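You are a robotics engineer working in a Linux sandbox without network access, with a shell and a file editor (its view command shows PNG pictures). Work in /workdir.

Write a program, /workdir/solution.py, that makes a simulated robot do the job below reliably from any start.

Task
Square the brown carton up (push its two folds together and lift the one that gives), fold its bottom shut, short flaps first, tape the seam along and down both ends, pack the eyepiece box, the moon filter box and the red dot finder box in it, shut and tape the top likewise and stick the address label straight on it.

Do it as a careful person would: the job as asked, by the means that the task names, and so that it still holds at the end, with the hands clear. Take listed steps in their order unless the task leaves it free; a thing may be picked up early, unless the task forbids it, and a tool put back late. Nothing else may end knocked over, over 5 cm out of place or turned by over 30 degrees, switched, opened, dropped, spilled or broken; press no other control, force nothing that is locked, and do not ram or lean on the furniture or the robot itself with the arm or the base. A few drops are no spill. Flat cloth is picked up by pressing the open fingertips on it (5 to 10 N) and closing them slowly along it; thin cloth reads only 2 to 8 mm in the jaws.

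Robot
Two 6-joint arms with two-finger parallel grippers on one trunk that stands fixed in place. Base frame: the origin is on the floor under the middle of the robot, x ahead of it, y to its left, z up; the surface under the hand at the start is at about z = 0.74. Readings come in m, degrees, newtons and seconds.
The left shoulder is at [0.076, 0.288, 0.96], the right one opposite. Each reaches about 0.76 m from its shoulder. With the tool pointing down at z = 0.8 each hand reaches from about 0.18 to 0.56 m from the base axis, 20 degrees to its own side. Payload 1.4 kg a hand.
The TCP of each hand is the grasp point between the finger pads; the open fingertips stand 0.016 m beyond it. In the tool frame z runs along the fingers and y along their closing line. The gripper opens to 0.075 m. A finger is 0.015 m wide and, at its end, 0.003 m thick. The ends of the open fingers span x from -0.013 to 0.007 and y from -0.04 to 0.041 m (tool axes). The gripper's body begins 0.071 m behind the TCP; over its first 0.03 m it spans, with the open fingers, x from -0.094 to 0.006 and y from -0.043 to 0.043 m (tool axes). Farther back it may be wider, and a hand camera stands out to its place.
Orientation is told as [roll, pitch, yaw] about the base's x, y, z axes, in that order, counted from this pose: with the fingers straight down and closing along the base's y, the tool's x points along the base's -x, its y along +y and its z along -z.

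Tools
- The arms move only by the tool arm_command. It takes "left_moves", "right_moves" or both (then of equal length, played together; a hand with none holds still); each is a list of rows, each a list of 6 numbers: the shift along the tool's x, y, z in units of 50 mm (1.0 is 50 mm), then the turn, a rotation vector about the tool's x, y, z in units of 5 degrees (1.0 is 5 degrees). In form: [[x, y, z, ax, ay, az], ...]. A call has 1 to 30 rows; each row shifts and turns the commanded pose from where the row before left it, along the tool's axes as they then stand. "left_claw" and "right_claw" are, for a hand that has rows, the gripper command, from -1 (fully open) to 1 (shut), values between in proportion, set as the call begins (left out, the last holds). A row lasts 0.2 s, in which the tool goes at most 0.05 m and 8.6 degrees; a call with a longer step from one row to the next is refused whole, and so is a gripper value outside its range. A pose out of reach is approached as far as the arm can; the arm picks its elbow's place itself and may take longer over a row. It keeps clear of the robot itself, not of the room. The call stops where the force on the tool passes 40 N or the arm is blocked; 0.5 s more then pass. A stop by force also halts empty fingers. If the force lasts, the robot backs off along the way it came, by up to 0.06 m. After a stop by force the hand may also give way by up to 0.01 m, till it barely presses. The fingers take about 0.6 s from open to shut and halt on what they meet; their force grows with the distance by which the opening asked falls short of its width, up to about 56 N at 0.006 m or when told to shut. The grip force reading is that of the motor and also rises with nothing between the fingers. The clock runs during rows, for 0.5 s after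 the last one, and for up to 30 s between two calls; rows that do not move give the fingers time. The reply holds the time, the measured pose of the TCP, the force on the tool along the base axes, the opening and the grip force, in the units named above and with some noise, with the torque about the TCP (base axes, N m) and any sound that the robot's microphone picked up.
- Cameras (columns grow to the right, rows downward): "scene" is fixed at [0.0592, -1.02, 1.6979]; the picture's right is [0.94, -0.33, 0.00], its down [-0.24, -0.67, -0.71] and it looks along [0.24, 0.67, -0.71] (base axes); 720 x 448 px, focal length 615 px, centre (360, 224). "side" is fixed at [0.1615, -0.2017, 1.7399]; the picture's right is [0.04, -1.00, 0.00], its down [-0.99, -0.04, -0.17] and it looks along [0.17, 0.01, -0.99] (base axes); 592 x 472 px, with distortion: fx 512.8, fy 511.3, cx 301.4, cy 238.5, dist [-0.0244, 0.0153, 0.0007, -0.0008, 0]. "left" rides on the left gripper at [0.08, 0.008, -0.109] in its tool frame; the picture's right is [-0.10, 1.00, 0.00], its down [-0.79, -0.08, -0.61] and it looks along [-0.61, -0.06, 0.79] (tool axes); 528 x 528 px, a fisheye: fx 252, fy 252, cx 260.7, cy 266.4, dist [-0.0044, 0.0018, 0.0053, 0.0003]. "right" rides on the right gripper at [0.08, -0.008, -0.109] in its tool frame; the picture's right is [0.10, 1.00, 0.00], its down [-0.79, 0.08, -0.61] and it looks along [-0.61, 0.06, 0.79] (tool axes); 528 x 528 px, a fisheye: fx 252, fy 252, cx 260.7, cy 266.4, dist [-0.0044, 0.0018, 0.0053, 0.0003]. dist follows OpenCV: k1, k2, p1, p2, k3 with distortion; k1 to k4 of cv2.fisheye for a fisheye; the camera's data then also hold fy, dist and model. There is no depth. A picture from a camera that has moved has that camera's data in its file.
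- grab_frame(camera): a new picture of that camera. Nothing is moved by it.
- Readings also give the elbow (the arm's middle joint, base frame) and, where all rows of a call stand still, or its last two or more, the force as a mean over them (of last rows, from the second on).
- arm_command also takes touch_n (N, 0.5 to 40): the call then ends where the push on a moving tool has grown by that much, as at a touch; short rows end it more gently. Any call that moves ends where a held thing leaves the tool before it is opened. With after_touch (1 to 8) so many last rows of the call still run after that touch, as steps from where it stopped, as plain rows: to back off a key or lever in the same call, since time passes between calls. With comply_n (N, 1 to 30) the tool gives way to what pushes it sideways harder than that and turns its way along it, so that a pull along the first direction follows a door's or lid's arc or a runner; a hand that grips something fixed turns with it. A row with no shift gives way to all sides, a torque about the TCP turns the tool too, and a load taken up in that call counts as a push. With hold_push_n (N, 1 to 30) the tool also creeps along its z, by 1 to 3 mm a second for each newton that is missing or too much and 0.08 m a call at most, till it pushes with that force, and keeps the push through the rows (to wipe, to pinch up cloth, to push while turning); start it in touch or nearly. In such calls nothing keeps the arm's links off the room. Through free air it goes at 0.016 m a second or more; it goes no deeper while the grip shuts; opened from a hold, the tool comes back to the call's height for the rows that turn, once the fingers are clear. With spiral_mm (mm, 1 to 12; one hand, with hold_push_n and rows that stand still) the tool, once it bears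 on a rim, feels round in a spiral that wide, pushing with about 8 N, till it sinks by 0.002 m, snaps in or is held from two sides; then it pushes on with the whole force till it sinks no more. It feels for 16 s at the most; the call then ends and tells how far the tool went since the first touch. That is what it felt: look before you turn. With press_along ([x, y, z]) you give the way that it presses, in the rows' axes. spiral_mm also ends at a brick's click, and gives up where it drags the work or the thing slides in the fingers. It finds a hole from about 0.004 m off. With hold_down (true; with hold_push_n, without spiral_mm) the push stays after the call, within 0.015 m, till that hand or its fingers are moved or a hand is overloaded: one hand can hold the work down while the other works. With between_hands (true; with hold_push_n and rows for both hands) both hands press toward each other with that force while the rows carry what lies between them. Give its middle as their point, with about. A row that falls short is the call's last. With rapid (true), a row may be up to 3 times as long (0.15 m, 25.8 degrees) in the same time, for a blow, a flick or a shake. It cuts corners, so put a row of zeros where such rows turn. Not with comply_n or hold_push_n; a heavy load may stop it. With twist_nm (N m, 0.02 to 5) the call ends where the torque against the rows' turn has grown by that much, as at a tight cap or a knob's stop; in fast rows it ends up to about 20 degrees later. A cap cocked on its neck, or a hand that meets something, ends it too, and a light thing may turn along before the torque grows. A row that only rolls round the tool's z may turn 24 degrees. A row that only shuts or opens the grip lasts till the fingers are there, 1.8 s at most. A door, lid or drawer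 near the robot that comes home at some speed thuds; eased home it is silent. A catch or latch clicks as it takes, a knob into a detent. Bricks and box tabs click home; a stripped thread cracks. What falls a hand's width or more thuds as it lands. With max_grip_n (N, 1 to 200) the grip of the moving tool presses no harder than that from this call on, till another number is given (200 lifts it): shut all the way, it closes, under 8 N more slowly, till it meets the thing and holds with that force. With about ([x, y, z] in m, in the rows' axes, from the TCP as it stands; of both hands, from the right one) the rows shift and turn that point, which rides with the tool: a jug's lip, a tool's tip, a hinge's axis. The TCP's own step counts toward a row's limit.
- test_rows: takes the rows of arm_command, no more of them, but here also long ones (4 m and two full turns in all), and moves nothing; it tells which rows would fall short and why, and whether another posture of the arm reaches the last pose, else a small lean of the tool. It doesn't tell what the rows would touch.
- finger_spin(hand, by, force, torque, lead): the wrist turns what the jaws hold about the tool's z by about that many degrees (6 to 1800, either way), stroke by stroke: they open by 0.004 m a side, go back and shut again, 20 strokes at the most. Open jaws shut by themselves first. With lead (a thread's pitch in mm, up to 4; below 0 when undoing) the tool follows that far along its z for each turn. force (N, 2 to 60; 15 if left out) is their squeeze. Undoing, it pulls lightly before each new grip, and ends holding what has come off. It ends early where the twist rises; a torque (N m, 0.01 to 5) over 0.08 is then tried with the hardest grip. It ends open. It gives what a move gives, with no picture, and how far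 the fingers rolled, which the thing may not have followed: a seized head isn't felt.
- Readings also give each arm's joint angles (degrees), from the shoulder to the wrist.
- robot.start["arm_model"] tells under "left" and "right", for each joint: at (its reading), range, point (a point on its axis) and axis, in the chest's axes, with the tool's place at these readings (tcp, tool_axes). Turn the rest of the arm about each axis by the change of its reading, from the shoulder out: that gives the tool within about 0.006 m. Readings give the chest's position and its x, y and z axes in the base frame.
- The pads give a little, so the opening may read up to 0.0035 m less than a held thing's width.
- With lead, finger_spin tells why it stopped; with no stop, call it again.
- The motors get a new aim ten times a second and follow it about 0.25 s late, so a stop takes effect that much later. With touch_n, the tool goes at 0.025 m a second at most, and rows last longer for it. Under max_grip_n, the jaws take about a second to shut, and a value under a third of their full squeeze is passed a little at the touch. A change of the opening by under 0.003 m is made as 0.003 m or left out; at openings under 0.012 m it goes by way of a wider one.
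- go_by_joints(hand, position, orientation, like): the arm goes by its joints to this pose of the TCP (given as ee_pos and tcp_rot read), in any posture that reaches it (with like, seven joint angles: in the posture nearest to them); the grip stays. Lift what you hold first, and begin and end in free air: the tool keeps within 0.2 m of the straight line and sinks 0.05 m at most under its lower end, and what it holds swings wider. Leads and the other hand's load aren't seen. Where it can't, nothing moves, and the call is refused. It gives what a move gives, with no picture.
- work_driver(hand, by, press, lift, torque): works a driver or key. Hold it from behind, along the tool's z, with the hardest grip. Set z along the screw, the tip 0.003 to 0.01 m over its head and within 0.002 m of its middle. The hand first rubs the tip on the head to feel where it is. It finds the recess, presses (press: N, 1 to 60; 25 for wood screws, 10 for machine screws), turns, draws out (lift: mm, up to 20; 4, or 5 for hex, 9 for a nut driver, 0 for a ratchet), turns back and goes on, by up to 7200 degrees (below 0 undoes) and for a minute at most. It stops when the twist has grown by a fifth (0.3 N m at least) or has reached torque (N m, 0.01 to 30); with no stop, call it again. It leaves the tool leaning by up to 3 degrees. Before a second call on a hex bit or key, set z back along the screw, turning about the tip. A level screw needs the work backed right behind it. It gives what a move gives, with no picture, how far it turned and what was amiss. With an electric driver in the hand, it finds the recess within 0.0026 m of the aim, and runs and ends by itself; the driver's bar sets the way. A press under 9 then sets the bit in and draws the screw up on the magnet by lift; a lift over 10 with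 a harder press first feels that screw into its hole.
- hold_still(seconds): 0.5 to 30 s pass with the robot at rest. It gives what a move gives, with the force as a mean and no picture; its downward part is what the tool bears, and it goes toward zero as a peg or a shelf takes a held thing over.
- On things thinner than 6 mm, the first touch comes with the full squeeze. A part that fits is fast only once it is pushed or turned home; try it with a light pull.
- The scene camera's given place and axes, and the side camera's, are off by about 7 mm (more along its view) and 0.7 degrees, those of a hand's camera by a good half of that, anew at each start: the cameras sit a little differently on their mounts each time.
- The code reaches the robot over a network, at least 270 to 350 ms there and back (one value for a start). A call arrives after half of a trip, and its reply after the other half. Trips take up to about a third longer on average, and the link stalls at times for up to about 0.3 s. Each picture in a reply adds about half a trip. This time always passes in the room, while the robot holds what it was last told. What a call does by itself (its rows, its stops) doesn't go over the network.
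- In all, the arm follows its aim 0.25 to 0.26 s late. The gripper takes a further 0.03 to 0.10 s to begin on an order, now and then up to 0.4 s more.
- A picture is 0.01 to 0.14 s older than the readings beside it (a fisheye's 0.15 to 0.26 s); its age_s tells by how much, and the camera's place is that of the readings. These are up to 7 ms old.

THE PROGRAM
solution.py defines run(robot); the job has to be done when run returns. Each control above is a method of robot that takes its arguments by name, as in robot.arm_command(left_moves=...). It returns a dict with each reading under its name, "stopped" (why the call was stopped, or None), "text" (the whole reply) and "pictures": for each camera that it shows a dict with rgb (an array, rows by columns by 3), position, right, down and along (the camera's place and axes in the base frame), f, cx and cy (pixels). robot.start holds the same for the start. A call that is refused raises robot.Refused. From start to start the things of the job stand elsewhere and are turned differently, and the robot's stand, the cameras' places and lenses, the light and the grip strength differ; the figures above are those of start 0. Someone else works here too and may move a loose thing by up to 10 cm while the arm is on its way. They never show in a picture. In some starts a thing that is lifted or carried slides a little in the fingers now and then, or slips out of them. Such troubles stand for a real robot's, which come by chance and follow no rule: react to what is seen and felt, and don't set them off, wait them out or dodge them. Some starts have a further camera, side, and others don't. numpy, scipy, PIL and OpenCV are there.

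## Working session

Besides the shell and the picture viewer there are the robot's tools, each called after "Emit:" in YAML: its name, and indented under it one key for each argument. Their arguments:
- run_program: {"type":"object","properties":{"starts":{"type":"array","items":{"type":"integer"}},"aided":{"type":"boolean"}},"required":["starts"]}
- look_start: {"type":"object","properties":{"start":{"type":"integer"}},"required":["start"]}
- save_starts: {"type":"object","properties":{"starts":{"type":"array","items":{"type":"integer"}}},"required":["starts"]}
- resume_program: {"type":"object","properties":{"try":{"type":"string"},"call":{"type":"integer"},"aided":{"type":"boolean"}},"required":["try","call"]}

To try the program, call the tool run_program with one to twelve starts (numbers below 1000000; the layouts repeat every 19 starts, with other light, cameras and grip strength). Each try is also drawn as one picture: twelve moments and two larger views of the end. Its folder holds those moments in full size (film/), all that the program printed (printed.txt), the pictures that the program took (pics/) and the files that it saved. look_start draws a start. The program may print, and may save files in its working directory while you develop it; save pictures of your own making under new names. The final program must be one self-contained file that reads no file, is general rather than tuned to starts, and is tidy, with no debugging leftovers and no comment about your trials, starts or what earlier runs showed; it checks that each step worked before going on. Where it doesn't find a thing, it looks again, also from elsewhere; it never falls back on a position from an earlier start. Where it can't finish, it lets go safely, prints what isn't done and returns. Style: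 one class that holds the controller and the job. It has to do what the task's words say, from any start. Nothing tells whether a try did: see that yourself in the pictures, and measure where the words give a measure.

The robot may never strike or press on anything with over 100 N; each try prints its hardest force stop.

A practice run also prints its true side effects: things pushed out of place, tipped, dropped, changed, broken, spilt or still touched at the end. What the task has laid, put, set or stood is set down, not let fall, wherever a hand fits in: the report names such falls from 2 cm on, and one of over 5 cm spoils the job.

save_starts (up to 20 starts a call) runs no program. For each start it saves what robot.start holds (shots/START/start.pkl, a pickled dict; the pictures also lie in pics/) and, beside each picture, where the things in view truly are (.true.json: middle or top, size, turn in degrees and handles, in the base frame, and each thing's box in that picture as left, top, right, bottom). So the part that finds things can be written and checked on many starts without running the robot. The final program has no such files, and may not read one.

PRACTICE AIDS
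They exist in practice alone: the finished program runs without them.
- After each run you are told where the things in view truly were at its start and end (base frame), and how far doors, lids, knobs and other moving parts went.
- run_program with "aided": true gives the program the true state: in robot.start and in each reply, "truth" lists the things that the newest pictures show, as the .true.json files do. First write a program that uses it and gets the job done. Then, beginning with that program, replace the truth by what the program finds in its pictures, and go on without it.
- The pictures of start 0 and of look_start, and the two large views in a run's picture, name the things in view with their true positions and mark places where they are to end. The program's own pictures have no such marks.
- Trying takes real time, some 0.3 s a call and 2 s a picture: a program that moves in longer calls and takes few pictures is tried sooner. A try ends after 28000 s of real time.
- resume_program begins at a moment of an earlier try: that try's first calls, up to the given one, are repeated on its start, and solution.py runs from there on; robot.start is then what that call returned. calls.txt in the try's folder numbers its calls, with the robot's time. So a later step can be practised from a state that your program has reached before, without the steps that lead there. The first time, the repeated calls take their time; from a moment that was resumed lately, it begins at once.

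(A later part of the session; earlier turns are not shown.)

```bash
cd /workdir && sed -n 440,870p src/g_job.py
```

```text
            return total

        return self.cheapest(options, rate)

    def restage(self, name, costs):
        """Moves a box to a free place on the table from which it can be taken for stowing."""
        box, options = self.things[name], []
        for x, y, yaw in itertools.product(np.arange(0.26, 0.5, 0.03), np.arange(0.1, 0.42, 0.03), range(-90, 91, 30)):
            there = box.changed(slice(4), (x, y, TABLE + box.state[8] / 2, box.yaw + yaw))
            if self.inside_edge(there, 0.02, 0.05) > 0.02 and self.room(there, name) > 0.03:
                options.append(((norm(there.centre - box.centre) / 0.15) ** 2 + (yaw / 90) ** 2, there))
        there = self.cheapest(options, lambda there: self.taking_cost(name, [there], costs, self.carton)
                              + self.taking_cost(name, [box, there], MOVING_GRIPS, self.carton))
        self.take(name, LEFT, self.box_ways([box, there], MOVING_GRIPS), box.state[6], force=35)
        self.put(there)
        self.find(name, LEFT)

    def tip_over(self, reach):
        self.begin(reach)
        self.settle({reach: reach.steps[1]})
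        self.carry_on([reach], 2)

    def lay_flat(self, name):
        """Tips a box that has fallen on its side back onto its face."""
        box, size, ways = self.things[name], GOODS[name][0], []
        for way in (box.axes[:, 1], -box.axes[:, 1]):
            flat = box.changed([0, 1, 2, 6, 7, 8], (*(box.centre + 0.036 * way + (size[2] - box.state[8]) / 2 * Z), *size))
            reach = tipping(self.hands[LEFT], box.centre + box.state[8] / 2 * Z, way, 0.03, 0.016)
            ways.append((max(0.01 - self.room(raised(flat, BOARD[2]), name), 0) / 0.002, (reach, flat)))
        self.park(RIGHT)
        reach, flat = self.cheapest(ways, lambda way: self.plan(way[0], but=[name], beside=True))
        self.tip_over(reach)
        self.things[name] = flat
        self.find(name, LEFT)
        if self.things[name].state[8] > size[2]:
            raise Unfinished(f"the {name} stays on its side")

    def lower_in(self, name):
        if self.things[name].state[8] > GOODS[name][0][2]:
            self.lay_flat(name)
        if min(self.stowing_costs(name, self.carton).values()) > 16:
            self.shift(self.carton.changed(slice(4), self.packing_place().state[:4]))
        width, costs = self.things[name].state[6], self.stowing_costs(name, self.carton)
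        if self.taking_cost(name, [self.things[name]], costs, self.carton) > min(costs.values()) + 7:
            self.restage(name, costs)
        self.take(name, LEFT, self.box_ways([self.things[name]], costs), width, force=35)
        reach = self.cheapest(stowing(self.hands[LEFT], self.carton, *self.stowage(name)), lambda reach: self.plan(reach, beside=True), 30)
        self.begin(reach)
        self.aim_at("carton", reach)
        self.settle({reach: reach.steps[1]}, STEADY)
        self.carry_on([reach], 2, speed=0.06)
        if self.where(reach, reach.steps[2])[2] > reach.steps[2].point[2] + 0.025:
            self.follow({reach: reach.steps[1::-1]}, STEADY)
            raise Unfinished(f"the {name} caught on its way into the carton")
        self.set_down(reach, width + 0.006)

    def stow(self, name):
        def place():
            return (self.things[name].centre - self.carton.centre) @ self.carton.axes

        def inside():
            return (abs(place()) < vec(LENGTH, WIDTH, HEIGHT) / 2).all()

        try:
            self.find(name, LEFT)
        except Unfinished:
            if not inside():  # A box that was set down inside and shows nowhere else lies in the shade of the walls.
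                raise
        if not inside():
            self.lower_in(name)
            sight = self.track(self.carton, sides={LEFT: Z})
            box, score = sight.locate([raised(self.things[name], -0.008)], (0.035, 0.035, 30), (0.01, 0.01, 0.004, 5), self.carton.boxes)
            if score < 0.25:
                raise Unfinished(f"the {name} does not show in the carton")
            self.things[name] = box
        self.misses.append(place() - STOWAGE[name][0] * X)
        del self.things[name]

    # ------------------------------------------------------------ taping

    def gun_place(self, sight, options, rate):
        """The best of the places for the gun, away from whatever else shows on the table around it."""
        def outline(gun):
            return gun.boxes + placed([GUN_PLATE], gun.centre, gun.axes)

        gun, edge = self.things["gun"], self.things["table"].centre[0]
        points = gun.centre * (X + Y) + TABLE * Z + np.mgrid[-0.22:0.22:0.004, -0.34:0.04:0.004, :1].reshape(3, -1).T
        known = [box._replace(half=box.half + 0.012) for box in self.boxes("table", "wall") + outline(gun)]
        litter = np.vstack([sight.odd(points[points[:, 0] > edge + 0.02], known) + 0.02 * Z, ZERO])
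        return self.cheapest([(cost + np.maximum(1 - distance(litter, outline(there)) / 0.025, 0).sum(), there)
                              for cost, there in options], rate, 60)

    def gun_rest(self, sight):
        """A place near the gun's own where it lies turned so that it can be taken for taping."""
        home, options = self.gun_home or self.things["gun"], []
        for x, y, yaw in itertools.product(np.arange(-0.09, 0.03, 0.02), np.arange(-0.02, 0.09, 0.02), range(35, 76, 10)):
            gun = home.changed([0, 1, 3], (*(home.centre[:2] + (x, y)), yaw))
            if self.inside_edge(gun, 0, 0) > 0.06:
                options.append(((max(0.12 - self.room(gun, "gun"), 0) / 0.03) ** 2 + (np.hypot(x, y - 0.02) / 0.05) ** 2, gun))
        return self.gun_place(sight, options, lambda gun: self.gun_cost([gun], {TAPING_GRIP: 0})
                              + self.gun_cost([self.things["gun"], gun], TURNING_GRIPS))

    def gun_aside(self, sight, target):
        """A place for the gun that is well away from the flat carton and from the target to which that is to be drawn."""
        gun, carton, options = self.things["gun"], np.vstack([self.carton.points, target.points]), []
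        for x, y, yaw in itertools.product(np.arange(-0.07, 0.04, 0.015), np.arange(-0.16, 0, 0.015), range(-15, 91, 15)):
            there = gun.changed(slice(4), gun.state[:4] + (x, y, 0, yaw))
            if self.inside_edge(there, 0, 0) > 0.1:
                options.append(((max(0.065 - distance(carton, there.boxes).min(), 0) / 0.012) ** 2 + (np.hypot(x, y) / 0.1) ** 2, there))
        return self.gun_place(sight, options, lambda there: self.gun_cost([gun, there], TURNING_GRIPS))

    def gun_ways(self, guns, costs):
        """Ways to take the gun, given in one or more poses, with each of the grips, whose further costs are given."""
        return [taking(self.hands[RIGHT].set(GUN_OPENING), guns, gun_grip(*grip), dislike=cost) for grip, cost in costs.items()]

    def gun_cost(self, guns, costs):
        return self.least_cost(self.gun_ways(guns, costs), self.boxes("gun"))

    def take_gun(self, costs, *targets):
        self.take("gun", RIGHT, self.gun_ways([self.things["gun"], *targets], costs), HANDLE, GUN_WEIGHT)
        self.gun_home = self.gun_home or self.load.origin

    def move_gun(self, target):
        self.take_gun(TURNING_GRIPS, target)
        self.put(target)
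        self.find("gun", RIGHT)

    def salvage_gun(self, sight):
        """Carries the fallen gun to where it is good to take. One on edge is set down on edge and then tipped over."""
        def ways(flat):
            there = on_edge(flat) if upright else flat
            return [taking(hand, [start, there], grip, dislike=cost) for cost, start, grip in grips]

        gun, boxes, options = self.things["gun"], self.boxes("gun"), []
        upright = gun.state[5] < -70
        hand = self.hands[RIGHT].set(OPEN if upright else GUN_OPENING)
        grips = [(cost, start, grip) for cost, start, grip in awkward_grips(gun) if plan([taking(hand, [start], grip)], boxes) < 12]
        for x, y, yaw in itertools.product(np.arange(0.37, 0.53, 0.03), np.arange(-0.52, -0.36, 0.03), range(-130, 230, 20)):
            flat = gun_at(x, y, yaw)
            if self.inside_edge(flat, 0, 0) > 0.08 and (room := self.room(on_edge(flat) if upright else flat, "gun")) > 0.03:
                options.append(((max(0.1 - room, 0) / 0.03) ** 2 + (np.hypot(x - 0.45, y + 0.46) / 0.05) ** 2 + abs(yaw - 50) / 15, flat))
        flat = self.gun_place(sight, options, lambda flat: self.least_cost(ways(flat), boxes))
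        self.take("gun", RIGHT, ways(flat), ACROSS_REEL if upright else HANDLE, GUN_WEIGHT)
        self.put(on_edge(flat) if upright else flat)
        if upright:
            self.things["gun"] = on_edge(flat)
            self.find("gun", RIGHT)
            gun = self.things["gun"]
            reach = tipping(self.hands[RIGHT], gun.centre + gun.axes @ REEL + 0.048 * Z, -gun.axes[:, 2], 0.048, 0.04)
            if gun.state[5] < -70:
                self.tip_over(*self.best_way([[reach]], ["gun"], beside=True))
            self.things["gun"] = flat

    def find_gun(self):
        """Finds the gun, sees to it that it lies flat and is good to take, and returns the sight of it."""
        for _ in range(4):
            sight, gun = self.find("gun", RIGHT), self.things["gun"]
            if gun.state[5] > -15 and abs(wrapped(gun.yaw - 35)) < 80 and self.gun_cost([gun], TURNING_GRIPS) < 15:
                return sight
            self.gun_home = self.gun_home or gun
            self.salvage_gun(sight)
        raise Unfinished("the gun could not be laid ready")

    def return_gun(self):
        if self.gun_home:
            self.find_gun()
            self.move_gun(self.gun_home)
            gun = self.things["gun"]
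            if norm(gun.centre - self.gun_home.centre) > 0.025 or abs(wrapped(gun.yaw - self.gun_home.yaw)) > 15:
                raise Unfinished("the gun is not back in its place")

    def line_up(self, *guns):
        """Looks along the seam at the gun and makes up for how far its roller is to one side. Says whether it sits as it was taken."""
        arm, held, holding, across = self.arm(RIGHT), self.held(RIGHT), self.hands[RIGHT], heading(self.carton.yaw + 90)
        roller, spread = held.centre + held.axes @ ROLLER, vec(0.012, 0.012, 0.008, 3, 3, 3)
        gun = Thing(partial(placed, held.boxes, -roller, np.eye(3)), roller)
        self.face(roller + 0.04 * Z, {LEFT: heading(self.carton.yaw) + 0.8 * Z}, 0.2)
        self.hands[RIGHT] = holding.set(holding.width)
        sight = self.glance([LEFT])
        self.hands[RIGHT] = holding
        carton = sight.locate([self.carton], (0.014, 0.014, 0), others=gun.boxes)[0]
        gun = sight.locate([gun], (0.03, 0.03, 0), spread, carton.boxes)[0]
        (carton, gun), scores = sight.fit([carton, gun], [ON_TABLE, spread], reaches=(3, 2, 2))
        error = (gun.centre - carton.centre) @ carton.axes[:, 1] - (roller - self.carton.centre) @ across
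        if min(scores) > 0.33:
            for reach in guns:
                reach.at = (roller + error * across - arm.tcp) @ arm.axes
        return scores[1] > 0.33 and abs(error) < 0.036

    def roll(self, gun, steps, speed=GENTLE, rest=0):
        """Rolls the gun through the steps and steers it back onto the seam after each."""
        across = heading(self.carton.yaw + 90)
        for step in steps:
            self.follow({gun: [step]}, speed, 0.7 * np.outer(across, across), rest)

    def roll_onto_top(self, gun, below, above, on):
        """Feels for the wall at the step below its edge, and rolls round that edge, higher each time it catches."""
        seam = heading(self.carton.yaw)
        self.roll(gun, [below], 0.07)
        start = self.where(gun, below)
        gun.bias = gun.bias + seam * dot(start - below.point, seam)
        for lift in range(4):
            self.follow({gun: [above._replace(point=above.point + lift * (0.005 * Z + 0.004 * seam))]}, 0.03)
            if dot(self.where(gun, above) - start, seam) > 0.011:
                self.roll(gun, [on._replace(point=on.point + lift * 0.004 * seam)])
                if dot(self.where(gun, on) - start, seam) > 0.014:
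                    return
        raise Unfinished("the gun's roller caught on an edge")

    def roll_off_top(self, gun, edge):
        """Rolls on till the roller drops off the top, and takes its last place there for the edge."""
        seam, top = heading(self.carton.yaw), self.where(gun, edge)
        for shift in np.arange(-0.016, 0.05, 0.011):
            self.roll(gun, [edge._replace(point=edge.point + shift * seam)])
            if self.where(gun, edge)[2] < top[2] - 0.008:
                miss = top + PLY * Z - edge.point
                gun.bias = gun.bias + seam * dot(miss, seam) + Z * miss[2]
                return
            top = self.where(gun, edge)
        raise Unfinished("the gun's roller did not get off the top")

    def hold_down(self, reach, step):
        """Brings a fingertip straight down on the step's place, and only then presses."""
        self.close_in({reach: lifted(step, 0.02)}, STEADY, 0.004)
        self.follow({reach: [lifted(step, 0, 0.1), step]}, STEADY)

    def lay_tape(self):
        (gun, astride), (onward, beside) = stages = taping(self.hands, self.carton)
        for reaches in stages:
            self.plan(*reaches, but=["carton"])
        seam = heading(self.carton.yaw)
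        self.begin(gun, astride)
        self.settle({gun: gun.steps[0]})
        if not self.line_up(gun, onward) and not self.failed:
            raise Unfinished("the gun has turned in the fingers")
        self.begin(astride)
        self.settle({gun: gun.steps[1], astride: astride.steps[0]}, STEADY)
        self.carry_on([astride], 1, 2, 0.06)
        self.hands[LEFT] = astride.hand.set(0.046)
        if not self.carry_on([astride], 2):
            raise Unfinished("the flaps could not be pressed shut")
        self.carton, self.sounds, free = flaps_at(self.carton, range(4), 90), "", gun.bias
        self.roll(gun, gun.steps[2:3], rest=3)
        self.roll(gun, gun.steps[3:5])
        if "rip" not in self.sounds:
            raise Unfinished("no tape was heard to run off on the first end")
        self.roll_onto_top(gun, *gun.steps[5:8])
        self.roll(gun, gun.steps[8:])
        if norm(self.where(gun, gun.steps[-1]) - gun.steps[-1].point) > 0.04:
            raise Unfinished("the tape did not get onto the top")
        self.follow({astride: astride.steps[::-1]}, 0.12)
        self.line_up(onward)
        self.begin(beside)
        onward.bias = gun.bias + seam * dot(free - gun.bias, seam)
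        self.roll(onward, onward.steps[1:4], 0.07)
        wide, close = beside.steps[4::2]
        self.hold_down(beside, wide)
        self.roll_off_top(onward, onward.steps[4])
        self.roll(onward, onward.steps[5:6])
        self.follow({beside: [lifted(wide, 0), lifted(wide, 0.02)]}, 0.12)
        self.hold_down(beside, close)
        self.roll(onward, onward.steps[6:8])
        self.carry_on([onward], 8, 10)
        self.carry_on([onward], 10, speed=STEADY)
        self.follow({beside: [lifted(close, 0), lifted(close, 0.02), beside.steps[0]]}, 0.12)

    def taped(self):
        """Whether the tape shows along the seam and down the end where it was cut."""
        shut = flaps_at(self.carton, range(4), 90)
        sight = self.track(shut, scans=[(FLAPS + flap, range(90, 39, -10)) for flap in (FAR, NEAR)],
                           sides={**SIDES, LEFT: heading(shut.yaw) + 0.7 * Z}, away=0.25)
        spots = [(along, LID, Z) for along in np.linspace(-0.09, 0.09, 7)]
        spots += [(LENGTH / 2 + PLY, LID - down, X) for down in (0.015, 0.025, 0.035)]
        for along, up, normal in spots:
            points = self.carton.centre + vec(*[(along, across, up) for across in (-0.011, 0.011, -0.046, 0.046)]) @ self.carton.axes.T
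            if sight.redder(points[:2], points[2:], self.carton.axes @ normal) < 0.2:
                return False
        self.carton = flaps_at(self.carton, range(4), 90)
        return True

    def tape(self):
        if self.carton.state[FLAPS + FAR] > 75 and self.taped():
            return
        self.fold((FAR, NEAR), FOLDED, 2)
        self.bring_to_station()
        sight = self.find_gun()
        if self.gun_cost([self.things["gun"]], {TAPING_GRIP: 0}) > 8:
            self.move_gun(self.gun_rest(sight))
        self.take_gun({TAPING_GRIP: 0})
        self.lay_tape()
        self.put(self.load.origin)
        if not self.taped():
            raise Unfinished("the tape does not run all the way")

    # ------------------------------------------------------------ labelling

    def label_place(self, aside):
        """The label on the top, along the seam and mostly on one flap."""
        return Thing(solid, self.carton.centre + self.carton.axes @ vec(0, aside, LID + LABEL[2]), self.carton.yaw + 90, shape=LABEL, colour="white")

    def label_way(self):
        """The best grip on the label and the best side of the seam for it."""
        def rate(option):
            return (plan([peeling(self.hands[LEFT], self.things["feeder"], option[0])], self.boxes("feeder"))
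                    + plan([labelling(self.hands[LEFT], self.label_place(option[1]), option[0])], self.boxes()))

        return self.cheapest([((azimuth / 25) ** 2, (label_grip(azimuth, flip), aside))
                              for azimuth in range(-60, 46, 15) for flip in (0, 180) for aside in (0.024, -0.024)], rate, 32)

    def label_stayed(self, sight):
        """Whether the label shows on its feeder more than in the fingers."""
        spots = vec(*itertools.product((-0.02, 0, 0.02), (-0.015, 0, 0.015), [0.001]))
        on_feeder, in_fingers = (sight.share(label.centre + spots @ label.axes.T, "white", self.boxes("feeder", "carton"))
                                 for label in (self.things["feeder"], self.held(LEFT)))
        return on_feeder > in_fingers

    def peel_label(self, grip):
        feeder = self.things["feeder"]
        peeler, = self.best_way([[peeling(self.hands[LEFT], feeder, grip)]], ["feeder"], beside=True)
        self.begin(peeler)
        self.aim_at("feeder", peeler)
        self.settle({peeler: peeler.steps[1]})
        label = Thing(solid, ZERO, shape=LABEL, colour="white")
        self.grip(peeler.hand.set(0, in_tool(label, PINCH - TIP * grip[:, 2], grip)))
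        self.load = Load("label", LEFT, self.held(LEFT), 0.02)
        self.carry_on([peeler], 2)

    def held(self, hand):
        """The thing in the hand, where it is now."""
        arm, held = self.arm(hand), self.hands[hand].held
        return held.posed(arm.tcp + arm.axes @ held.centre, arm.axes @ held.axes)

    def press(self, label, places):
        """Presses on the label at these places along it, and stays on the last."""
        presser, = self.best_way([[pressing(self.hands[RIGHT], label, places, 8)]], beside=True)
        self.begin(presser)
        self.carry_on([presser], 1, -1)

    def hover_label(self, goal, grip):
        layer, = self.best_way([[labelling(self.hands[LEFT], goal, grip)]], ())
        layer.hand = self.hands[LEFT]
        self.begin(layer)
        return layer

    def stick_label(self):
        self.park(RIGHT)
        self.find("feeder", LEFT)
        grip, aside = self.label_way()
        self.peel_label(grip)
        self.hover_label(self.label_place(aside), grip)
        if self.label_stayed(self.track(self.carton, sides={RIGHT: SIDES[RIGHT]})):
            self.grip(self.hands[LEFT].set(0.02))
            self.load = None
            raise Unfinished("the label stayed on its feeder")
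        goal = self.label_place(aside)
        layer = self.hover_label(goal, grip)
        self.close_in({layer: layer.steps[0]})
        layer.axes = turn(Z, wrapped(goal.yaw - self.held(LEFT).yaw, 180)) @ layer.axes
        self.carry_on([layer], 1, 4)
        self.press(goal, (0.045, 0.026, 0.007))
        self.grip(layer.hand.set(0.014))
        layer.hand, self.load = self.hands[LEFT], None
        self.carry_on([layer], 4, 5)
        self.carry_on([layer], 5, speed=STEADY)
        self.withdraw({RIGHT: 0.02 * Z})
        self.park(LEFT)
        self.press(goal, (-0.012, -0.03, -0.047))
        self.withdraw({RIGHT: 0.04 * Z})

    def check_label(self):
        sight = self.track(self.carton)
        label, score = sight.locate([self.label_place(0)], (0.05, 0.05, 20))
        if score < 0.45 or abs(wrapped(label.yaw - self.carton.yaw - 90, 180)) > 5:
            raise Unfinished("the label is not straight on the carton")

    # ------------------------------------------------------------ the whole job

    def let_go(self):
        """Takes the hands off the work and puts a load back where it came from."""
        if not self.withdraw({name: 0.035 * Z - 0.02 * self.arm(name).axes[:, 2] for name in HANDS}):
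            for name in HANDS:
                any(self.withdraw({name: shift}) for shift in (vec(0.01, 0, 0.04), vec(0.035, 0, 0.03), vec(-0.02, 0, 0.03)))
        if self.load:
            self.put(self.load.origin)

    def steps(self):
        def shutting(end):
            return [(f"fold the short {end} flaps", self.fold_short_flaps), (f"fold the long {end} flaps", self.fold_long_flaps),
                    (f"tape the {end}", self.tape)]

        return [("find the things", self.survey), ("square the carton up", self.square),
                ("stand it bottom up", partial(self.stand_up, self.station, STANDING)), *shutting("bottom"),
                ("lay it down", self.lay_down), ("stand it on its bottom", partial(self.stand_up, self.packing_place)),
                *((f"pack the {name}", partial(self.stow, name)) for name in STOWAGE),
                *shutting("top"), ("put the tape gun back", self.return_gun), ("stick the label on", self.stick_label),
                ("check the label", self.check_label), ("take the hands away", partial(self.park, *HANDS))]

    def do(self, words, step):
        """Tries a step till it works, a few times at most and each time in another way, and says whether it did."""
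        self.failed = ()
        for attempt in range(7):
            try:
                self.begun = ()
                if self.load:
                    self.let_go()
                if attempt and "carton" in self.things:
                    self.track(self.carton, scans=[(FLAPS + flap, range(-28, 113, 4)) for flap in range(4) if not self.lies()])
                step()
                return True
            except Unfinished as trouble:
                print(f"Trying to {words}: {trouble}.")
            self.failed += self.begun
            with contextlib.suppress(Unfinished):
                self.let_go()
        return False

    def run(self):
        steps = self.steps()
        while steps and self.do(*steps[0]):
            del steps[0]
        if steps:
            with contextlib.suppress(Unfinished):
                self.park(*HANDS)
            print("Not done: " + "; ".join(words for words, _ in steps) + ".")


def run(robot):
    Job(robot).run()
```

```bash
cd /workdir && cat /tmp/gf2.py; echo ------; cat /tmp/sv.py; echo ------; cat dev/wrapper.py; echo -----; cat dev/devjob.py; echo ----; cat dev/dropper.py; echo; cat dev/inject.json; cat dev/resume.txt; ls runs/088_start232 runs/088_start222 | head -80
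```

```text
import sys; sys.path.insert(0,'/workdir/dev')
from replay import *
for run,n in (('085_start4',113),('085_start4',149),('085_start4',184),('085_start3',68),('085_start11',69),('085_start14',93)):
    vs,T,things=load(run,[n-1,n]); j=job(run,n); j.things=things; s=Job.sight(j,vs); t=T['red tape gun']
    g=things['gun'].changed([2,4,5],ON_EDGE); f,sc=s.locate([g],(.014,.014,6),others=j.boxes('gun','table'),count=2); print(run,n,f'{sc:.2f}',mm(f.centre-t['centre']),round(f.yaw-t['yaw']))
for run,n in (('085_start11',63),('085_start11',80),('085_start2',61),('084_start210',355),('078_start143',201),('078_start143',196)):
    vs,T,things=load(run,[n-2,n-1,n]); j=job(run,n); j.things=things; s=Job.sight(j,vs); t=T['red tape gun']
    print(run,n,len(vs),'true',mm(t['centre']),round(t['yaw']),t.get('tilt'),' | '.join(f'{sc:.2f} {mm(f.centre-t["centre"])} {mm(f.state[3:6],1)}' for f,sc in j.look_around(s,'gun',ON_TABLE)))
------
import sys; sys.path.insert(0,'/workdir/dev')
from dryrun import *
for n in (2,7,14):
  for pose in ((.6,-.536,142,ON_EDGE),(.559,-.371,110,ON_EDGE),(.57,-.372,129,FLAT),(.6,-.53,130,FLAT),(.64,-.42,87,LEANING)):
    j=dry(n,4); j.gun_home=j.things['gun']; dx=j.things['sign'].centre[0]-.694; j.things['gun']=gun_at(pose[0]+dx,*pose[1:]); print('L',n,pose[:3],end=' ')
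    try:
        s=j.find_gun(); 
        if j.gun_cost([j.things["gun"]], {TAPING_GRIP: 0}) > 8: j.move_gun(j.gun_rest(s))
        print('ok',mm(j.things['gun'].state[:4]*(1,1,1,.001)))
    except Unfinished as t: print(t)
------
import sys; sys.path.insert(0,'/workdir/dev')
from devjob import *
def run(robot):
    j=Dev(robot); j.go(); print('stage',j.stage,'calls',j.n,'cpu',round(time.process_time()-j.t0),'wall',round(time.time()-j.w0))
-----
"""Development wrapper: logging, saved views, checkpoints."""
import sys, os, pickle, time, json, resource
sys.path.insert(0,'/workdir/dev')
from job import *
np.set_printoptions(precision=3,suppress=True,linewidth=200)
def mm(v,k=1000): return ','.join(f'{x*k:.0f}' for x in np.ravel(v))
import ctypes,fcntl,gc
LIBC=ctypes.CDLL(None); HELD=[]
def release():
    LIBC.malloc_trim(0)
    while HELD: HELD.pop().close()
def acquire():
    fs=[open(f'/tmp/lock{i}','w') for i in range(3)]
    for f in fs:
        try: fcntl.flock(f,fcntl.LOCK_EX|fcntl.LOCK_NB); HELD.append(f); return
        except OSError: pass
    f=fs[os.getpid()%3]; fcntl.flock(f,fcntl.LOCK_EX); HELD.append(f)
class Dev(Job):
    def __init__(s,robot):
        s.fake=type(robot).__name__=='Fake'; s.n=0; s.T={}; s.last={}; s.t0=time.process_time(); s.w0=time.time(); s.stage=None; s.scores=[]
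        s.resumed=robot.start.get('time',1)>0.01 and os.path.exists('/workdir/dev/resume.txt')
        if s.resumed:
            tr,n=open('/workdir/dev/resume.txt').read().split(); s.__dict__.update(pickle.load(open(f'/workdir/runs/{tr}/state{n}.pkl','rb'))); s.robot=robot; s.last={}
            s.fake=type(robot).__name__=='Fake'; s.t0=time.process_time(); s.w0=time.time()
            if 'left_ee_pos' in robot.start: s.reading=robot.start
            [s.__dict__.setdefault(k,v) for k,v in dict(load=None,begun=(),failed=(),misses=[],chosen={},fallen=set()).items()]
        else: super().__init__(robot)
        s.absorb(s.reading); s.changes()
    def absorb(s,r):
        s.seen=[]
        for t in r.get('truth') or []: k=t['name'].replace('brown carton ',''); s.T[k]=t; s.seen.append(k)
    def call(s,control,**k):
        if not s.fake: release()
        if control=='arm_command' and s.__dict__.pop('looked',0): gc.collect()
        if control=='grab_frame': s.looked=1
        try: r=super().call(control,**k)
        finally:
            if not s.fake and control=='grab_frame' and k['camera']=='scene' and s.n<20: acquire()
        s.n+=1; s.absorb(r)
        if not s.fake:
            with open('log.pkl','ab') as f: pickle.dump((s.n,control,dict(s.aim),{k:v for k,v in r.items() if k!='pictures'}),f)
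            if control=='arm_command':
                s.note(s.state(),False)
                for l in r['text'].split('\n'):
                    if not l.startswith(('time','left_','right_','chest','left joints allow','right joints allow','stops so far')): s.note('     > '+l[:200],'rip' not in l)
        return r
    def note(s,txt,show=True):
        if show and (s.fake or txt.startswith(('UNFIN','CRASH','  label'))): print(txt)
        if not s.fake:
            with open('trace.txt','a') as f: f.write(txt+'\n')
    def caller(s):
        f=sys._getframe(1); o=[]
        while f: o.append(f.f_code.co_name); f=f.f_back
        return [n for n in o if n not in('caller','state','call','move','follow','carry_on','<genexpr>','withdraw','begin','approach','<dictcomp>')][0][:6]
    def state(s):
        o=f'[{s.n}] {s.reading["time"]:.0f} {s.caller()}'
        for h in HANDS:
            a=s.arm(h); e=forward(h,s.read_joints(h)).tcp-forward(h,s.aim[h]).tcp
            o+=f' |{h[0]} {mm(a.tcp)} e{mm(e)} F{mm(s.reading[h+"_force"],1)} w{s.reading[h+"_grip_width"]*1000:.0f}'
        for h in HANDS:
            H=s.hands[h].held; nm=H and (H.parts is gun_parts and 'red tape gun' or H.colour is None and 'address label' or [k for k,v in GOODS.items() if v[1]==H.colour][:1] and [k for k,v in GOODS.items() if v[1]==H.colour][0])
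            if nm and nm in s.seen:
                a=s.arm(h); t=s.T[nm]; o+=' held '+mm((vec(*t['centre'])-a.tcp)@a.axes-H.centre)
                if 'handles' in t: o+=' hd '+mm((vec(*t['handles'][0])-a.tcp)@a.axes-H.centre-H.axes@vec(-.093,-.018,0))
        return o+' '+s.changes()
    def changes(s):
        o=[]
        for k in s.seen:
            t=s.T[k]
            if k in('inside','back wall') or 'centre' not in t: continue
            v=(round(t['now']),) if 'now' in t else (*[round(x*1000) for x in t['centre']],round(t.get('yaw',0)),t.get('tilt',0))
            n='W' if k.endswith('wall') else (k[0]+k.split()[1][0].upper() if 'now' in t else {'brown carton':'C','red tape gun':'G'}.get(k,k[:5]))
            key=n if n=='W' else k
            if key not in s.last: s.last[key]=v
            if max(abs(a-b) for a,b in zip(v,s.last[key]))>1: o.append(n+'='+','.join(map(str,v))); s.last[key]=v
        return ' '.join(o)
    def view(s,camera):
        v=super().view(camera)
        if not s.fake:
            os.makedirs('my',exist_ok=True); p=dict(s.reading['pictures'][camera]); cv2.imwrite(f'my/{s.n:03d}_{camera}.png',p.pop('rgb')[...,::-1])
            pickle.dump((p,v.joints,v.readings,{k:s.T[k] for k in s.seen},s.things),open(f'my/{s.n:03d}_{camera}.pkl','wb'))
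        return v
    def mark(s,stage):
        s.stage=stage; s.note(f'== {s.n} {stage} t={s.reading["time"]:.0f} cpu={time.process_time()-s.t0:.0f} wall={time.time()-s.w0:.0f} mem={resource.getrusage(0).ru_maxrss//1024}/{rss()}')
        s.save()
    def save(s):
        import ctypes; ctypes.CDLL('libc.so.6').malloc_trim(0)
        if s.fake and isinstance(s.stage,int): os.makedirs('/tmp/dry',exist_ok=True); pickle.dump(s,open(f'/tmp/dry/{s.robot.n}_{s.stage}.pkl','wb'))
        if not s.fake: pickle.dump({k:({a:b for a,b in v.items() if a!='pictures'} if k=='reading' else v) for k,v in s.__dict__.items() if k not in('robot','located')},open(f'state{s.n}.pkl','wb'))
    def truth_carton(s):
        """centre, yaw and angles from the aided truth"""
        T=s.T; g=lambda k:vec(*T[k]['centre']); c=(g('brown carton')+g('back wall'))/2
        return c,T['brown carton']['yaw'],T['left wall']['now']
    def track(s,*g,**k):
        if s.fake:
            s.carton=g[0]; s.look(g[0].centre+.03*Z,k.get('sides',SIDES),k.get('away',.21)); return
        s.scores=[]
        try: return super().track(*g,**k)
        finally:
            try:
                c,yaw,W=s.truth_carton(); t=s.carton; fl={k[0]+k.split()[1][0].upper():round(v['now']) for k,v in s.T.items() if 'flap' in k and abs(v['now'])>4}
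                s.note(f'  track {s.n} sc{mm(s.scores,100)} at {mm(t.centre)} y{t.yaw:.0f} err {mm(t.centre-c)} y{wrapped(t.yaw-yaw,180):.1f} W{t.state[6]:.0f}/{W:.0f} fl {mm(t.state[7:11],1)} {fl} guess {mm(t.centre-g[0].centre)} y{t.yaw-g[0].yaw:.0f}')
            except Exception as e: s.note(f'  track ? {e!r}')
            s.save()
    def find(s,name,hand):
        if s.fake:
            s.look(s.things[name].centre,{hand:SIDES[hand]},.17); g=s.gun_home or s.things['gun']
            class L:
                def odd(_,p,b): q=(p-g.centre)[:,:2]-(.09,-.15); q[:,0]=np.minimum(q[:,0],0); return p[abs(norm(q)-.035)<.002]
            return L()
        try: return super().find(name,hand)
        finally: s.cmp('find',name); s.save()
    def aim_at(s,name,reach):
        if s.fake: s.settle({reach:reach.steps[0]}); return s.things[name]
        r=None
        try: r=super().aim_at(name,reach); return r
        finally: s.cmp(f'stayed {r is not None}',name,f' aim {mm((s.located[0].centre-s.things[name].centre)[:2])} y{s.located[0].yaw-s.things[name].yaw:.0f}')
    def stow(s,name):
        if s.fake:
            s.find(name,LEFT); s.lower_in(name); s.track(s.carton,sides={LEFT:Z}); s.misses.append(ZERO); del s.things[name]; return
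        try: super().stow(name)
        finally:
            c,yaw,W=s.truth_carton(); A=turn(Z,s.carton.yaw+wrapped(yaw-s.carton.yaw,180)); t=s.T[name]
            s.note(f"  stowed {s.n} {name[:3]} sc{s.located[1]*100:.0f} seen {mm(s.misses[-1][:2]) if s.misses else ''} true {mm(((vec(*t['centre'])-c)@A)[:2])} z{(t['centre'][2]-TABLE)*1000:.0f} y{wrapped(t['yaw']-yaw,90):.0f} t{t.get('tilt',0)}")
    def cmp(s,what,name,more=''):
        t=s.things[name]; T=s.T.get({'gun':'red tape gun','feeder':'address label'}.get(name,name))
        s.note(f'  {what} {s.n} {name[:4]} sc{s.located[1]*100:.0f} at {mm(t.centre)} y{t.yaw:.0f}'+(f' err {mm(t.centre-T["centre"])} y{wrapped(t.yaw-T["yaw"],180):.1f}' if T else '')+more)
    def grip(s,hand,*a):
        r=super().grip(hand,*a)
        if s.fake and hand.held: s.reading[hand.name+'_grip_width']=r=hand.width
        return r
    def check_hold(s):
        if not s.fake: super().check_hold()
    def find_carton(s,*a):
        r=super().find_carton(*a); s.scores.append(r[1]); return r
    def sight(s,views):
        t=super().sight(views); loc=t.locate
        def locate(*a,**k): r=loc(*a,**k); s.located=r; return r
        t.locate=locate; return t
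    def taped(s):
        if s.fake: s.track(s.carton); return True
        red=Sight.redder; L=[]
        def spy(*a): L.append(red(*a)); return 1
        Sight.redder=spy; c=s.carton
        try: super().taped()
        finally: Sight.redder=red
        s.note('  taped '+mm(L,100)); return min(L)>.2
    def label_stayed(s,sight):
        if s.fake: return False
        r=super().label_stayed(sight); s.note(f'  shows {r}'); return r
    def check_label(s):
        if s.fake: return
        try: super().check_label()
        finally:
            t=s.T['address label'] if 'address label' in s.T else None; l,sc=s.located
            s.note(f'  label sc{sc:.2f} skew {wrapped(l.yaw-s.carton.yaw-90,180):.1f} at {mm((l.centre-s.carton.centre)@s.carton.axes)}'+(f' true skew {wrapped(t["yaw"]-s.T["brown carton"]["yaw"]-90,180):.1f} z{mm(t["foot_top_z"])}' if t else ''))
    def survey(s):
        if s.fake:
            s.things.update(pickle.load(open('/workdir/dev/layouts.pkl','rb'))[s.robot.n%19]); c=s.things['sign'].centre+vec(-.385,.63,0)
            s.things.update(table=Thing(table_parts,c),wall=Thing(wall_parts,c)); return
        try: super().survey()
        finally:
            o='  survey'
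            for k,n in(('eyepiece box',)*2,('gun','red tape gun'),('feeder','address label')):
                if n in s.T and k in s.things: o+=f' {k[:3]} {mm(s.things[k].centre[:2]-s.T[n]["centre"][:2])} y{wrapped(s.things[k].yaw-s.T[n]["yaw"],180):.0f}'
            if 'carton' in s.things: o+=f' car {mm((s.carton.centre-s.truth_carton()[0])[:2])} sign {mm(s.things["sign"].centre[:2])}'
            s.note(o)
    def inject(s,what):
        if s.fake or not os.path.exists('/workdir/dev/inject.json'): return False
        key=(what,s.stage); done=s.__dict__.setdefault('injected',set())
        if what in json.load(open('/workdir/dev/inject.json')).get(os.getcwd().split('start')[-1],'') and key not in done: done.add(key); s.note('INJECT '+what); return True
    def fold_short_flaps(s):
        if s.inject('spread'): s.bring_to_station(); s.spread()
        super().fold_short_flaps()
    def bring_within_reach(s,end):
        if s.inject('shift'): s.shift(s.carton.changed(slice(4),s.carton.state[:4]+(-.02 if s.carton.centre[0]>.42 else .02,-.02,0,8)))
        super().bring_within_reach(end)
    def shift(s,t):
        s.note(f"  shift from {mm(s.carton.centre)} y{s.carton.yaw:.0f}"); super().shift(t)
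    def begin(s,*reaches):
        d=lambda r:'-' if r.axes is None else f'{r.hand.name[0]}{r.cost:.1f}/t{np.degrees(np.arccos(-r.axes[2,2])):.0f}a{np.degrees(np.arctan2(-r.axes[1,2],-r.axes[0,2])):.0f}c{np.degrees(np.arctan2(r.axes[1,0],r.axes[0,0])):.0f}'
        s.note(f'  {s.n} {s.caller()} '+' '.join(map(d,reaches)),99>max(r.cost for r in reaches)>(4 if s.fake else 7))
        super().begin(*reaches)
    def face(s,*a):
        n=s.n; super().face(*a)
        if s.n==n: s.note(f'UNFIN no look {n} {s.caller()}')
    def follow(s,steps,*a,**k):
        if s.fake: steps={r:[x._replace(force=ZERO) for x in (p[:1] if s.caller()=='push_f' and len(p)==2 else p)] for r,p in steps.items()}
        return super().follow(steps,*a,**k)
    def go(s,first=None,last=99):
        """steps by index, from the one after the saved stage"""
        S=s.steps(); first=(s.stage+1 if isinstance(s.stage,int) else 0) if first is None else first
        for i in range(first,min(last+1,len(S))):
            try:
                if not s.do(*S[i]): s.note(f'UNFINISHED {i} {S[i][0]}'); return False
            except Exception as e:
                import traceback; s.note(traceback.format_exc(),False); s.note(f'CRASH {i}: {e!r} at '+' < '.join(f'{f.name}:{f.lineno}' for f in traceback.extract_tb(e.__traceback__)[::-1][:4])); return False
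            s.mark(i)
        return True
    def let_go(s):
        e=sys.exc_info()[1]; s.note(f'  let go at {s.n}',False)
        if not s.fake: print('   at',s.n)
        if s.fake: raise KeyError('dry')
        super().let_go()
    def swing(s,cartons,pivot,*a):
        s.note(f'  swing to {mm(cartons[-1].centre)} y{cartons[-1].yaw:.0f}'); super().swing(cartons,pivot,*a)
    def bend(s,ways,seconds):
        ang=Fold.angle
        def spy(f,p):
            a=ang(f,p)
            if not s.fake: s.note(f'[{s.n}]   est {a:.0f} eff {f.effort:.1f} bias {mm(f.bias@f.carton.boxes[f.flap].axes)}',False)
            return a
        Fold.angle=spy
        try: return super().bend(ways,seconds)
        finally: Fold.angle=ang
    def roll_onto_top(s,gun,*a):
        try: super().roll_onto_top(gun,*a)
        except Unfinished:
            if not s.fake: raise
    def roll_off_top(s,gun,e):
        if s.fake: return s.roll(gun,[e])
        try: super().roll_off_top(gun,e)
        finally: s.note(f'  edge {s.n} bias {mm(gun.bias@s.carton.axes)}',False)
    def true_roller(s):
        T=s.T; g=lambda k:vec(*T[k]['centre'])
        c=(g('brown carton')+g('back wall'))/2; x=unit((g('left wall')-g('right wall'))*(X+Y)); x*=np.sign(x[1]); A=np.column_stack([x,np.cross(Z,x),Z]); c[2]=s.carton.centre[2]
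        G=s.held(RIGHT).axes; gc=g('red tape gun'); w=vec(*T['red tape gun']['handles'][0])-gc
        G=Rotation.align_vectors([unit(w)],[unit(G@vec(-.093,-.018,0))])[0].as_matrix()@G
        return (gc+G@ROLLER-c)@A
    def line_up(s,*guns):
        if s.fake: s.face(s.where(guns[0],guns[0].steps[0])+.04*Z,{LEFT: heading(s.carton.yaw) + 0.8 * Z}, 0.2); return True
        s.save(); fit=Sight.fit; got=[]
        def spy(*a,**k): got[:]=fit(*a,**k); return tuple(got)
        H=s.held(RIGHT); r=H.centre+H.axes@ROLLER; Sight.fit=spy
        try: ok=super().line_up(*guns)
        finally: Sight.fit=fit
        (c,g),sc=got; b=(r-s.carton.centre)@s.carton.axes
        o=f'  lineup {s.n} sc{mm(sc,100)} seen {mm((g.centre-c.centre)@c.axes-b)} turn {mm(g.state[3:6],1)}'
        if 'red tape gun' in s.T: o+=f' true {mm(s.true_roller()-b)}'
        s.note(o)
        if len(guns)==2 and s.inject('drop'):
            if s.stage<10: s.settle({guns[0]:guns[0].steps[1]},STEADY)
            s.drop()
        return ok
    def drop(s):
        s.note('DROP'); s.dropped=1
        s.call('arm_command',right_moves=[[0]*6]*3,right_claw=1-2*.028/OPEN); s.call('arm_command',right_moves=[[0]*6]*4,right_claw=1); s.check_hold()
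    def salvage_gun(s,sight):
        g=s.things['gun']; t=time.process_time(); s.note(f'UNFIN salvage {s.n} {mm(g.centre)} {mm(g.state[3:6],1)}'); s.save(); super().salvage_gun(sight); g=s.things['gun']
        s.note(f'UNFIN   to {s.n} {mm(g.centre)} {mm(g.state[3:6],1)} cpu {time.process_time()-t:.0f}')
    def fix(s,i,v): s.carton=s.carton.changed(i,v)
----
import sys; sys.path.insert(0,'/workdir/dev')
from devjob import *
def hang(j,k):
    j.park(LEFT)
    sight=j.find_gun()
    if j.gun_cost([j.things["gun"]], {TAPING_GRIP: 0}) > 8: j.move_gun(j.gun_rest(sight))
    j.take_gun({TAPING_GRIP: 0})
    print('taken',k,j.n,round(j.reading['time']))
    if k is None: j.put(j.load.origin); return
    gun=taping(j.hands,j.carton)[0][0]; j.plan(gun,but=['carton']); j.begin(gun)
    if k%2: j.settle({gun:gun.steps[1]},STEADY)
    j.drop()
def run(robot):
    j=Dev(robot); j.go(0,0)
    j.carton=flaps_at(j.cheapest(j.stations(STANDING),lambda _:0),range(4),90)
    for k in (0,1,None):
        for attempt in range(3):
            try: hang(j,k); break
            except Unfinished as t:
                print(k,j.n,t,j.T['red tape gun']['centre'],j.T['red tape gun']['yaw'],j.T['red tape gun'].get('tilt'))
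                with contextlib.suppress(Unfinished): j.let_go()
                if 'slipped' in str(t) and j.__dict__.pop('dropped',0): break
        else: return
    j.return_gun(); j.park(*HANDS); print('all done',j.n,round(time.process_time()-j.t0))

{"222":"drop","230":"drop","232":"drop"}
086_start2 62
runs/088_start222:
calls.txt
film
film.png
log.pkl
my
pics
printed.txt
solution.py
state105.pkl
state122.pkl
state141.pkl
state16.pkl
state160.pkl
state180.pkl
state183.pkl
state19.pkl
state205.pkl
state220.pkl
state235.pkl
state249.pkl
state254.pkl
state268.pkl
state273.pkl
state283.pkl
state295.pkl
state305.pkl
state315.pkl
state325.pkl
state337.pkl
state347.pkl
state39.pkl
state43.pkl
state50.pkl
state62.pkl
state72.pkl
state88.pkl
trace.txt

runs/088_start232:
calls.txt
film
film.png
log.pkl
my
pics
printed.txt
solution.py
state114.pkl
state131.pkl
state146.pkl
state149.pkl
state16.pkl
state171.pkl
state185.pkl
state199.pkl
state213.pkl
state218.pkl
state232.pkl
state237.pkl
state24.pkl
state251.pkl
state256.pkl
state270.pkl
state275.pkl
state285.pkl
state296.pkl
state306.pkl
state36.pkl
state46.pkl
state61.pkl
state77.pkl
state96.pkl
trace.txt
```

```bash
cd /workdir && cat dev/replay.py; echo -----; sed -n 1,224p src/d_planning.py
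```

```text
"""offline access to the views that a run saved"""
import sys,glob,re; sys.path.insert(0,'/workdir/dev')
from devjob import *
from lab import overlay,grid
def job(run,n=None):
    S=sorted(int(re.findall(r'state(\d+)',f)[0]) for f in glob.glob(f'/workdir/runs/{run}/state*.pkl')); k=max([x for x in S if n is None or x<=n] or S[:1])
    j=Dev.__new__(Dev); j.__dict__.update(pickle.load(open(f'/workdir/runs/{run}/state{k}.pkl','rb'))); j.fake=True; j.__dict__.setdefault('chosen',{}); return j
def load(run,calls):
    vs=[];T={};things=None
    for c in calls:
        for f in glob.glob(f'/workdir/runs/{run}/my/{c:03d}_*.pkl'):
            p,q,rd,t,things=pickle.load(open(f,'rb')); p['rgb']=cv2.imread(f[:-3]+'png')[...,::-1].copy(); v=View(f[:-4].split('_')[-1],p,q); v.readings=rd; vs.append(v); T.update(t)
    return vs,T,things
def looks(run): return [int(os.path.basename(f)[:3]) for f in sorted(glob.glob(f'/workdir/runs/{run}/my/*_scene.pkl'))]
-----


# ---------------------------------------------------------------- planning

ZERO = np.zeros(3)
JOINT_TRAVEL = vec(0.45, 0.4, 0.3, 0.33, 0.33, 0.3)
FEASIBLE = 30
MOST_LAG = 0.15  # The robot takes an arm that trails its command by much more for blocked.
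GRIPPER = 68  # So many of an arm's spheres are the gripper, which the robot keeps wide of its trunk.

# The point to be at. With a way, the fingertips lead along it; work holds the boxes of the thing being worked on.
Step = namedtuple("Step", "point way force twist work", defaults=(None, ZERO, np.eye(3), ()))


def orientations(step, spins):
    """Orientations of the tool, evenly spread between straight down and level."""
    return np.concatenate([turn(heading(azimuth), lean) @ turn(Z, np.arange(0, 360, 360 / spins)) @ TOOL_DOWN
                           for lean in np.arange(0, 89, step)
                           for azimuth in np.linspace(0, 360, max(1, int(360 * sin(lean) / step)), endpoint=False)])


ANY = orientations(9, 24)
ANY_LEAN = np.degrees(np.arccos(np.minimum(-ANY[:, 2, 2], 1)))


def apart(axes, other):
    """The angle between orientations."""
    return np.degrees(np.arccos(np.clip(((axes * other).sum((-1, -2)) - 1) / 2, -1, 1)))


def clearance(spheres, boxes):
    """The gap from each of an arm's spheres to the boxes. The last eight, above the elbow, can only meet the other arm."""
    centres, radii = spheres
    gaps = distance(centres, boxes) - radii
    gaps[..., -8:] = 1
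    return gaps


def between_spheres(own, other):
    """For each of the own spheres the gap to the nearest of the others."""
    (a, own_radii), (b, other_radii) = own, other
    a, b = np.float32(a), np.float32(b)
    gaps = b @ np.swapaxes(-2 * a, -1, -2)
    gaps += dot(a, a)[..., None, :]
    gaps += dot(b, b)[..., None]
    np.sqrt(np.abs(gaps, out=gaps), out=gaps)
    gaps -= np.float32(other_radii)[:, None]
    return gaps.min(-2) - own_radii


def forearm(spheres):
    """The spheres of the forearm and the elbow, which the robot keeps clear of its other arm even in commanded poses."""
    return spheres[0][..., -17:-8, :], spheres[1][-17:-8]


class Hand:
    """A hand with its opening and what it holds: a thing, given in the tool's frame, of some weight."""

    def __init__(self, name, calibration, width=0.0, held=None, weight=0.0):
        self.name, self.calibration, self.width, self.held, self.weight = name, calibration, width, held, weight
        self.tool = hand_spheres(name, width)
        if held:
            self.tool = np.vstack([self.tool, np.insert(held.points, 3, 0.002, 1)])

    def set(self, width, held=None, weight=0.0):
        return Hand(self.name, self.calibration, width, held, weight)

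    def spheres(self, joints):
        return arm_spheres(self.name, joints, self.tool)

    def order(self, joints):
        """The readings to ask for, so that the joints truly stand so under the load."""
        if self.held:
            arm = forward(self.name, joints)
            joints = joints + levers(arm, arm.tcp + arm.axes @ self.held.centre) @ Z * self.weight / JOINT_STIFFNESS
        return joints - self.calibration.offsets(self.name)


class Reach:
    """A hand that is to pass through steps, in one of the orientations offered, with a point of its tool."""

    def __init__(self, hand, steps, offered, dislike=0, at=ZERO, berth=0.012):
        self.hand, self.steps, self.offered, self.at, self.berth = hand, steps, offered, at, berth
        self.dislike = dislike + np.zeros(len(offered))
        self.axes, self.bias, self.cost = offered[0] if len(offered) == 1 else None, ZERO, np.inf

    def prefer(self, joints):
        """Prefers the orientations in which the first step is a short way from these joint angles."""
        way = norm((self.joints(self.steps[0], self.offered)[0] - joints) * JOINT_TRAVEL)
        self.dislike = self.dislike + np.nan_to_num(way / 0.6) ** 2

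    def shun(self, failed):
        """Dislikes the orientations near those of reaches in which this hand has failed."""
        for reach in failed:
            if reach.hand.name == self.hand.name and reach.axes is not None:
                self.dislike = self.dislike + 6 * np.exp(-(apart(self.offered, reach.axes) / 25) ** 2)

    def move_with(self, thing, moved):
        """Shifts and turns the steps along with a thing."""
        twist = moved.axes @ thing.axes.T
        self.steps = [step._replace(point=moved.centre + twist @ (step.point - thing.centre), twist=twist @ step.twist)
                      for step in self.steps]

    def working_point(self, step, axes):
        return axes @ self.at if step.way is None else fingertip(axes, step.way, self.hand.width)

    def joints(self, step, axes=None):
        """The joint angles at the step, and those from which the soft joints give way to them under its force.

        In the orientation that was chosen, the hand may fall a little short of the step or of its force."""
        chosen, point = axes is None, step.point + self.bias
        axes = step.twist @ (self.axes if chosen else axes)
        joints = inverse(self.hand.name, point - self.working_point(step, axes), axes, 0.02 * chosen)
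        rates = levers(forward(self.hand.name, joints), point)
        give = rates @ step.force / JOINT_STIFFNESS
        return joints, joints + (give / max(norm(give @ rates) / MOST_LAG, 1) if chosen else give)

    def strain(self):
        """What each orientation costs by dislike, by nearness to the joints' limits and by giving way."""
        cost, fit = np.full(len(self.offered), np.inf), np.flatnonzero(self.dislike < FEASIBLE)
        room, lag = np.full(len(fit), 90.0), np.zeros(len(fit))
        for step in self.steps:
            joints, pushing = self.joints(step, self.offered[fit])
            order = self.hand.order(pushing)
            room = np.minimum(room, np.minimum(leeway(self.hand.order(joints)), leeway(order) + 3))
            lag = np.maximum(lag, norm(forward(self.hand.name, order).tcp - forward(self.hand.name, joints).tcp))
            fit, room, lag = fit[room > 4], room[room > 4], lag[room > 4]
        cost[fit] = self.dislike[fit] + (np.maximum(18 - room, 0) / 6) ** 2 + (np.maximum(lag - 0.085, 0) / 0.022) ** 2
        return cost

    def postures(self, step, axes):
        """The arm's spheres at the step as it truly stands and as it is commanded."""
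        joints, pushing = self.joints(step, axes)
        return self.hand.spheres(joints), self.hand.spheres(self.hand.order(pushing))

    def crowding(self, index, axes, boxes, others):
        """By how much the hand comes too near to the boxes, the work and the other arm at a step, for each orientation."""
        step = self.steps[min(index, len(self.steps) - 1)]
        spheres, commanded = self.postures(step, axes)
        berth = np.clip(0.13 * norm(spheres[0] - step.point) - 0.003, -0.003, self.berth)
        berth[..., -17:] = np.minimum(berth[..., -17:], 0.012)
        lacks = [berth - clearance(spheres, boxes + list(step.work)), 0.024 - clearance(commanded, TRUNK)[..., :GRIPPER]]
        for other, other_commanded in (places[min(index, len(places) - 1)] for places in others):
            lacks += [self.berth - between_spheres(spheres, other), 0.012 - between_spheres(forearm(commanded), other_commanded),
                      0.012 - between_spheres(commanded, forearm(other_commanded))]
        return np.hstack(lacks).max(1, initial=0)

    def choose(self, strain, boxes, others):
        """The least cost and its orientation. Those that can no longer win are dropped step by step."""
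        order, best = np.argsort(strain), (FEASIBLE, None)
        for chunk in np.split(order, [8, 40, *range(168, len(order), 256)]):
            cost = strain[chunk]
            for index in reversed(range(max(len(places) for places in [self.steps] + others))):
                chunk, cost = chunk[cost < best[0] - 0.05], cost[cost < best[0] - 0.05]
                if not len(chunk):
                    break
                cost = np.maximum(cost, strain[chunk] + (self.crowding(index, self.offered[chunk], boxes, others) / 0.003) ** 2)
            else:
                best = min(best, (cost.min(), self.offered[chunk[cost.argmin()]]), key=lambda pair: pair[0])
        return best


def plan(reaches, boxes, parked=()):
    """Gives each reach its orientation and returns the cost, which is infinite if they cannot be done."""
    strains, least = {reach: reach.strain() for reach in reaches}, np.inf
    for order in itertools.permutations(reaches):
        others, choices = [[(spheres, spheres)] for spheres in parked], {}
        for reach in order:
            cost, axes = reach.choose(strains[reach], boxes, others)
            if axes is None:
                break
            choices[reach] = cost, axes
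            others.append([reach.postures(step, axes) for step in reach.steps])
        if not choices:
            break
        if len(choices) == len(reaches) and sum(cost for cost, _ in choices.values()) < least:
            least = sum(cost for cost, _ in choices.values())
            for reach in reaches:
                reach.cost, reach.axes = choices[reach]
    return least


def resampled(path, count):
    lengths = np.r_[0, np.cumsum(norm(np.diff(path, axis=0) * JOINT_TRAVEL) + 1e-9)]
    return np.transpose([np.interp(np.linspace(0, lengths[-1], count), lengths, joint) for joint in np.transpose(path)])


def route(hand, start, goal, boxes, other, berth, detour):
    """Joint angles that lead the hand through free air from start to goal, or None."""
    def gaps(joints):
        spheres = hand.spheres(joints)
        return spheres[0], np.minimum(clearance(spheres, boxes), between_spheres(spheres, other))

    def free(joints):
        centres, gap = gaps(joints)
        needed = np.min([0.1 * norm(centres - place) + room - 0.004 for place, room in ends], 0)
        return (gap > np.minimum(needed, berth)).all(-1)

    ends, nodes, chance = [gaps(start), gaps(goal)], [], np.random.default_rng(0)
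    for arm in (forward(hand.name, start), forward(hand.name, goal)):
        for back, up in ((0.04, 0), (0.09, 0), (0, 0.05), (0, 0.11), (0, 0.18), (0.05, 0.05), (0.07, 0.12)):
            nodes.append(inverse(hand.name, arm.tcp - back * arm.axes[:, 2] + up * Z, arm.axes))
    high = [nodes[3], nodes[10], start, goal, inverse(hand.name, vec(0.3, 0.3 * SIDE[hand.name], 1.05), TOOL_DOWN)]
    high = np.array([node for node in high if np.isfinite(node).all()])
    scatter = chance.dirichlet(np.full(len(high), 0.5), 240) @ high + chance.normal(0, detour, (240, 6))
    nodes = np.vstack([nodes, scatter])
    nodes = nodes[leeway(hand.order(nodes)) > 3]
    nodes = np.vstack([start, goal, nodes[free(nodes)][:int(300 * detour)]])
    lengths, checked = norm((nodes[:, None] - nodes) * JOINT_TRAVEL) + 0.03, set()
    while len(checked) < 2000 * detour:
        before, path = dijkstra(lengths, indices=1, return_predecessors=True)[1], [0]
        if before[0] < 0:
            break
        while path[-1] != 1:
            path.append(before[path[-1]])
        for edge in zip(path, path[1:]):
            if edge not in checked:
                checked.add(edge)
                if not free(np.linspace(*nodes[list(edge)], int(lengths[edge] / 0.018) + 2)).all():
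                    lengths[edge] = lengths[edge[::-1]] = np.inf
                    break
        else:
            return nodes[path]
    return None
```

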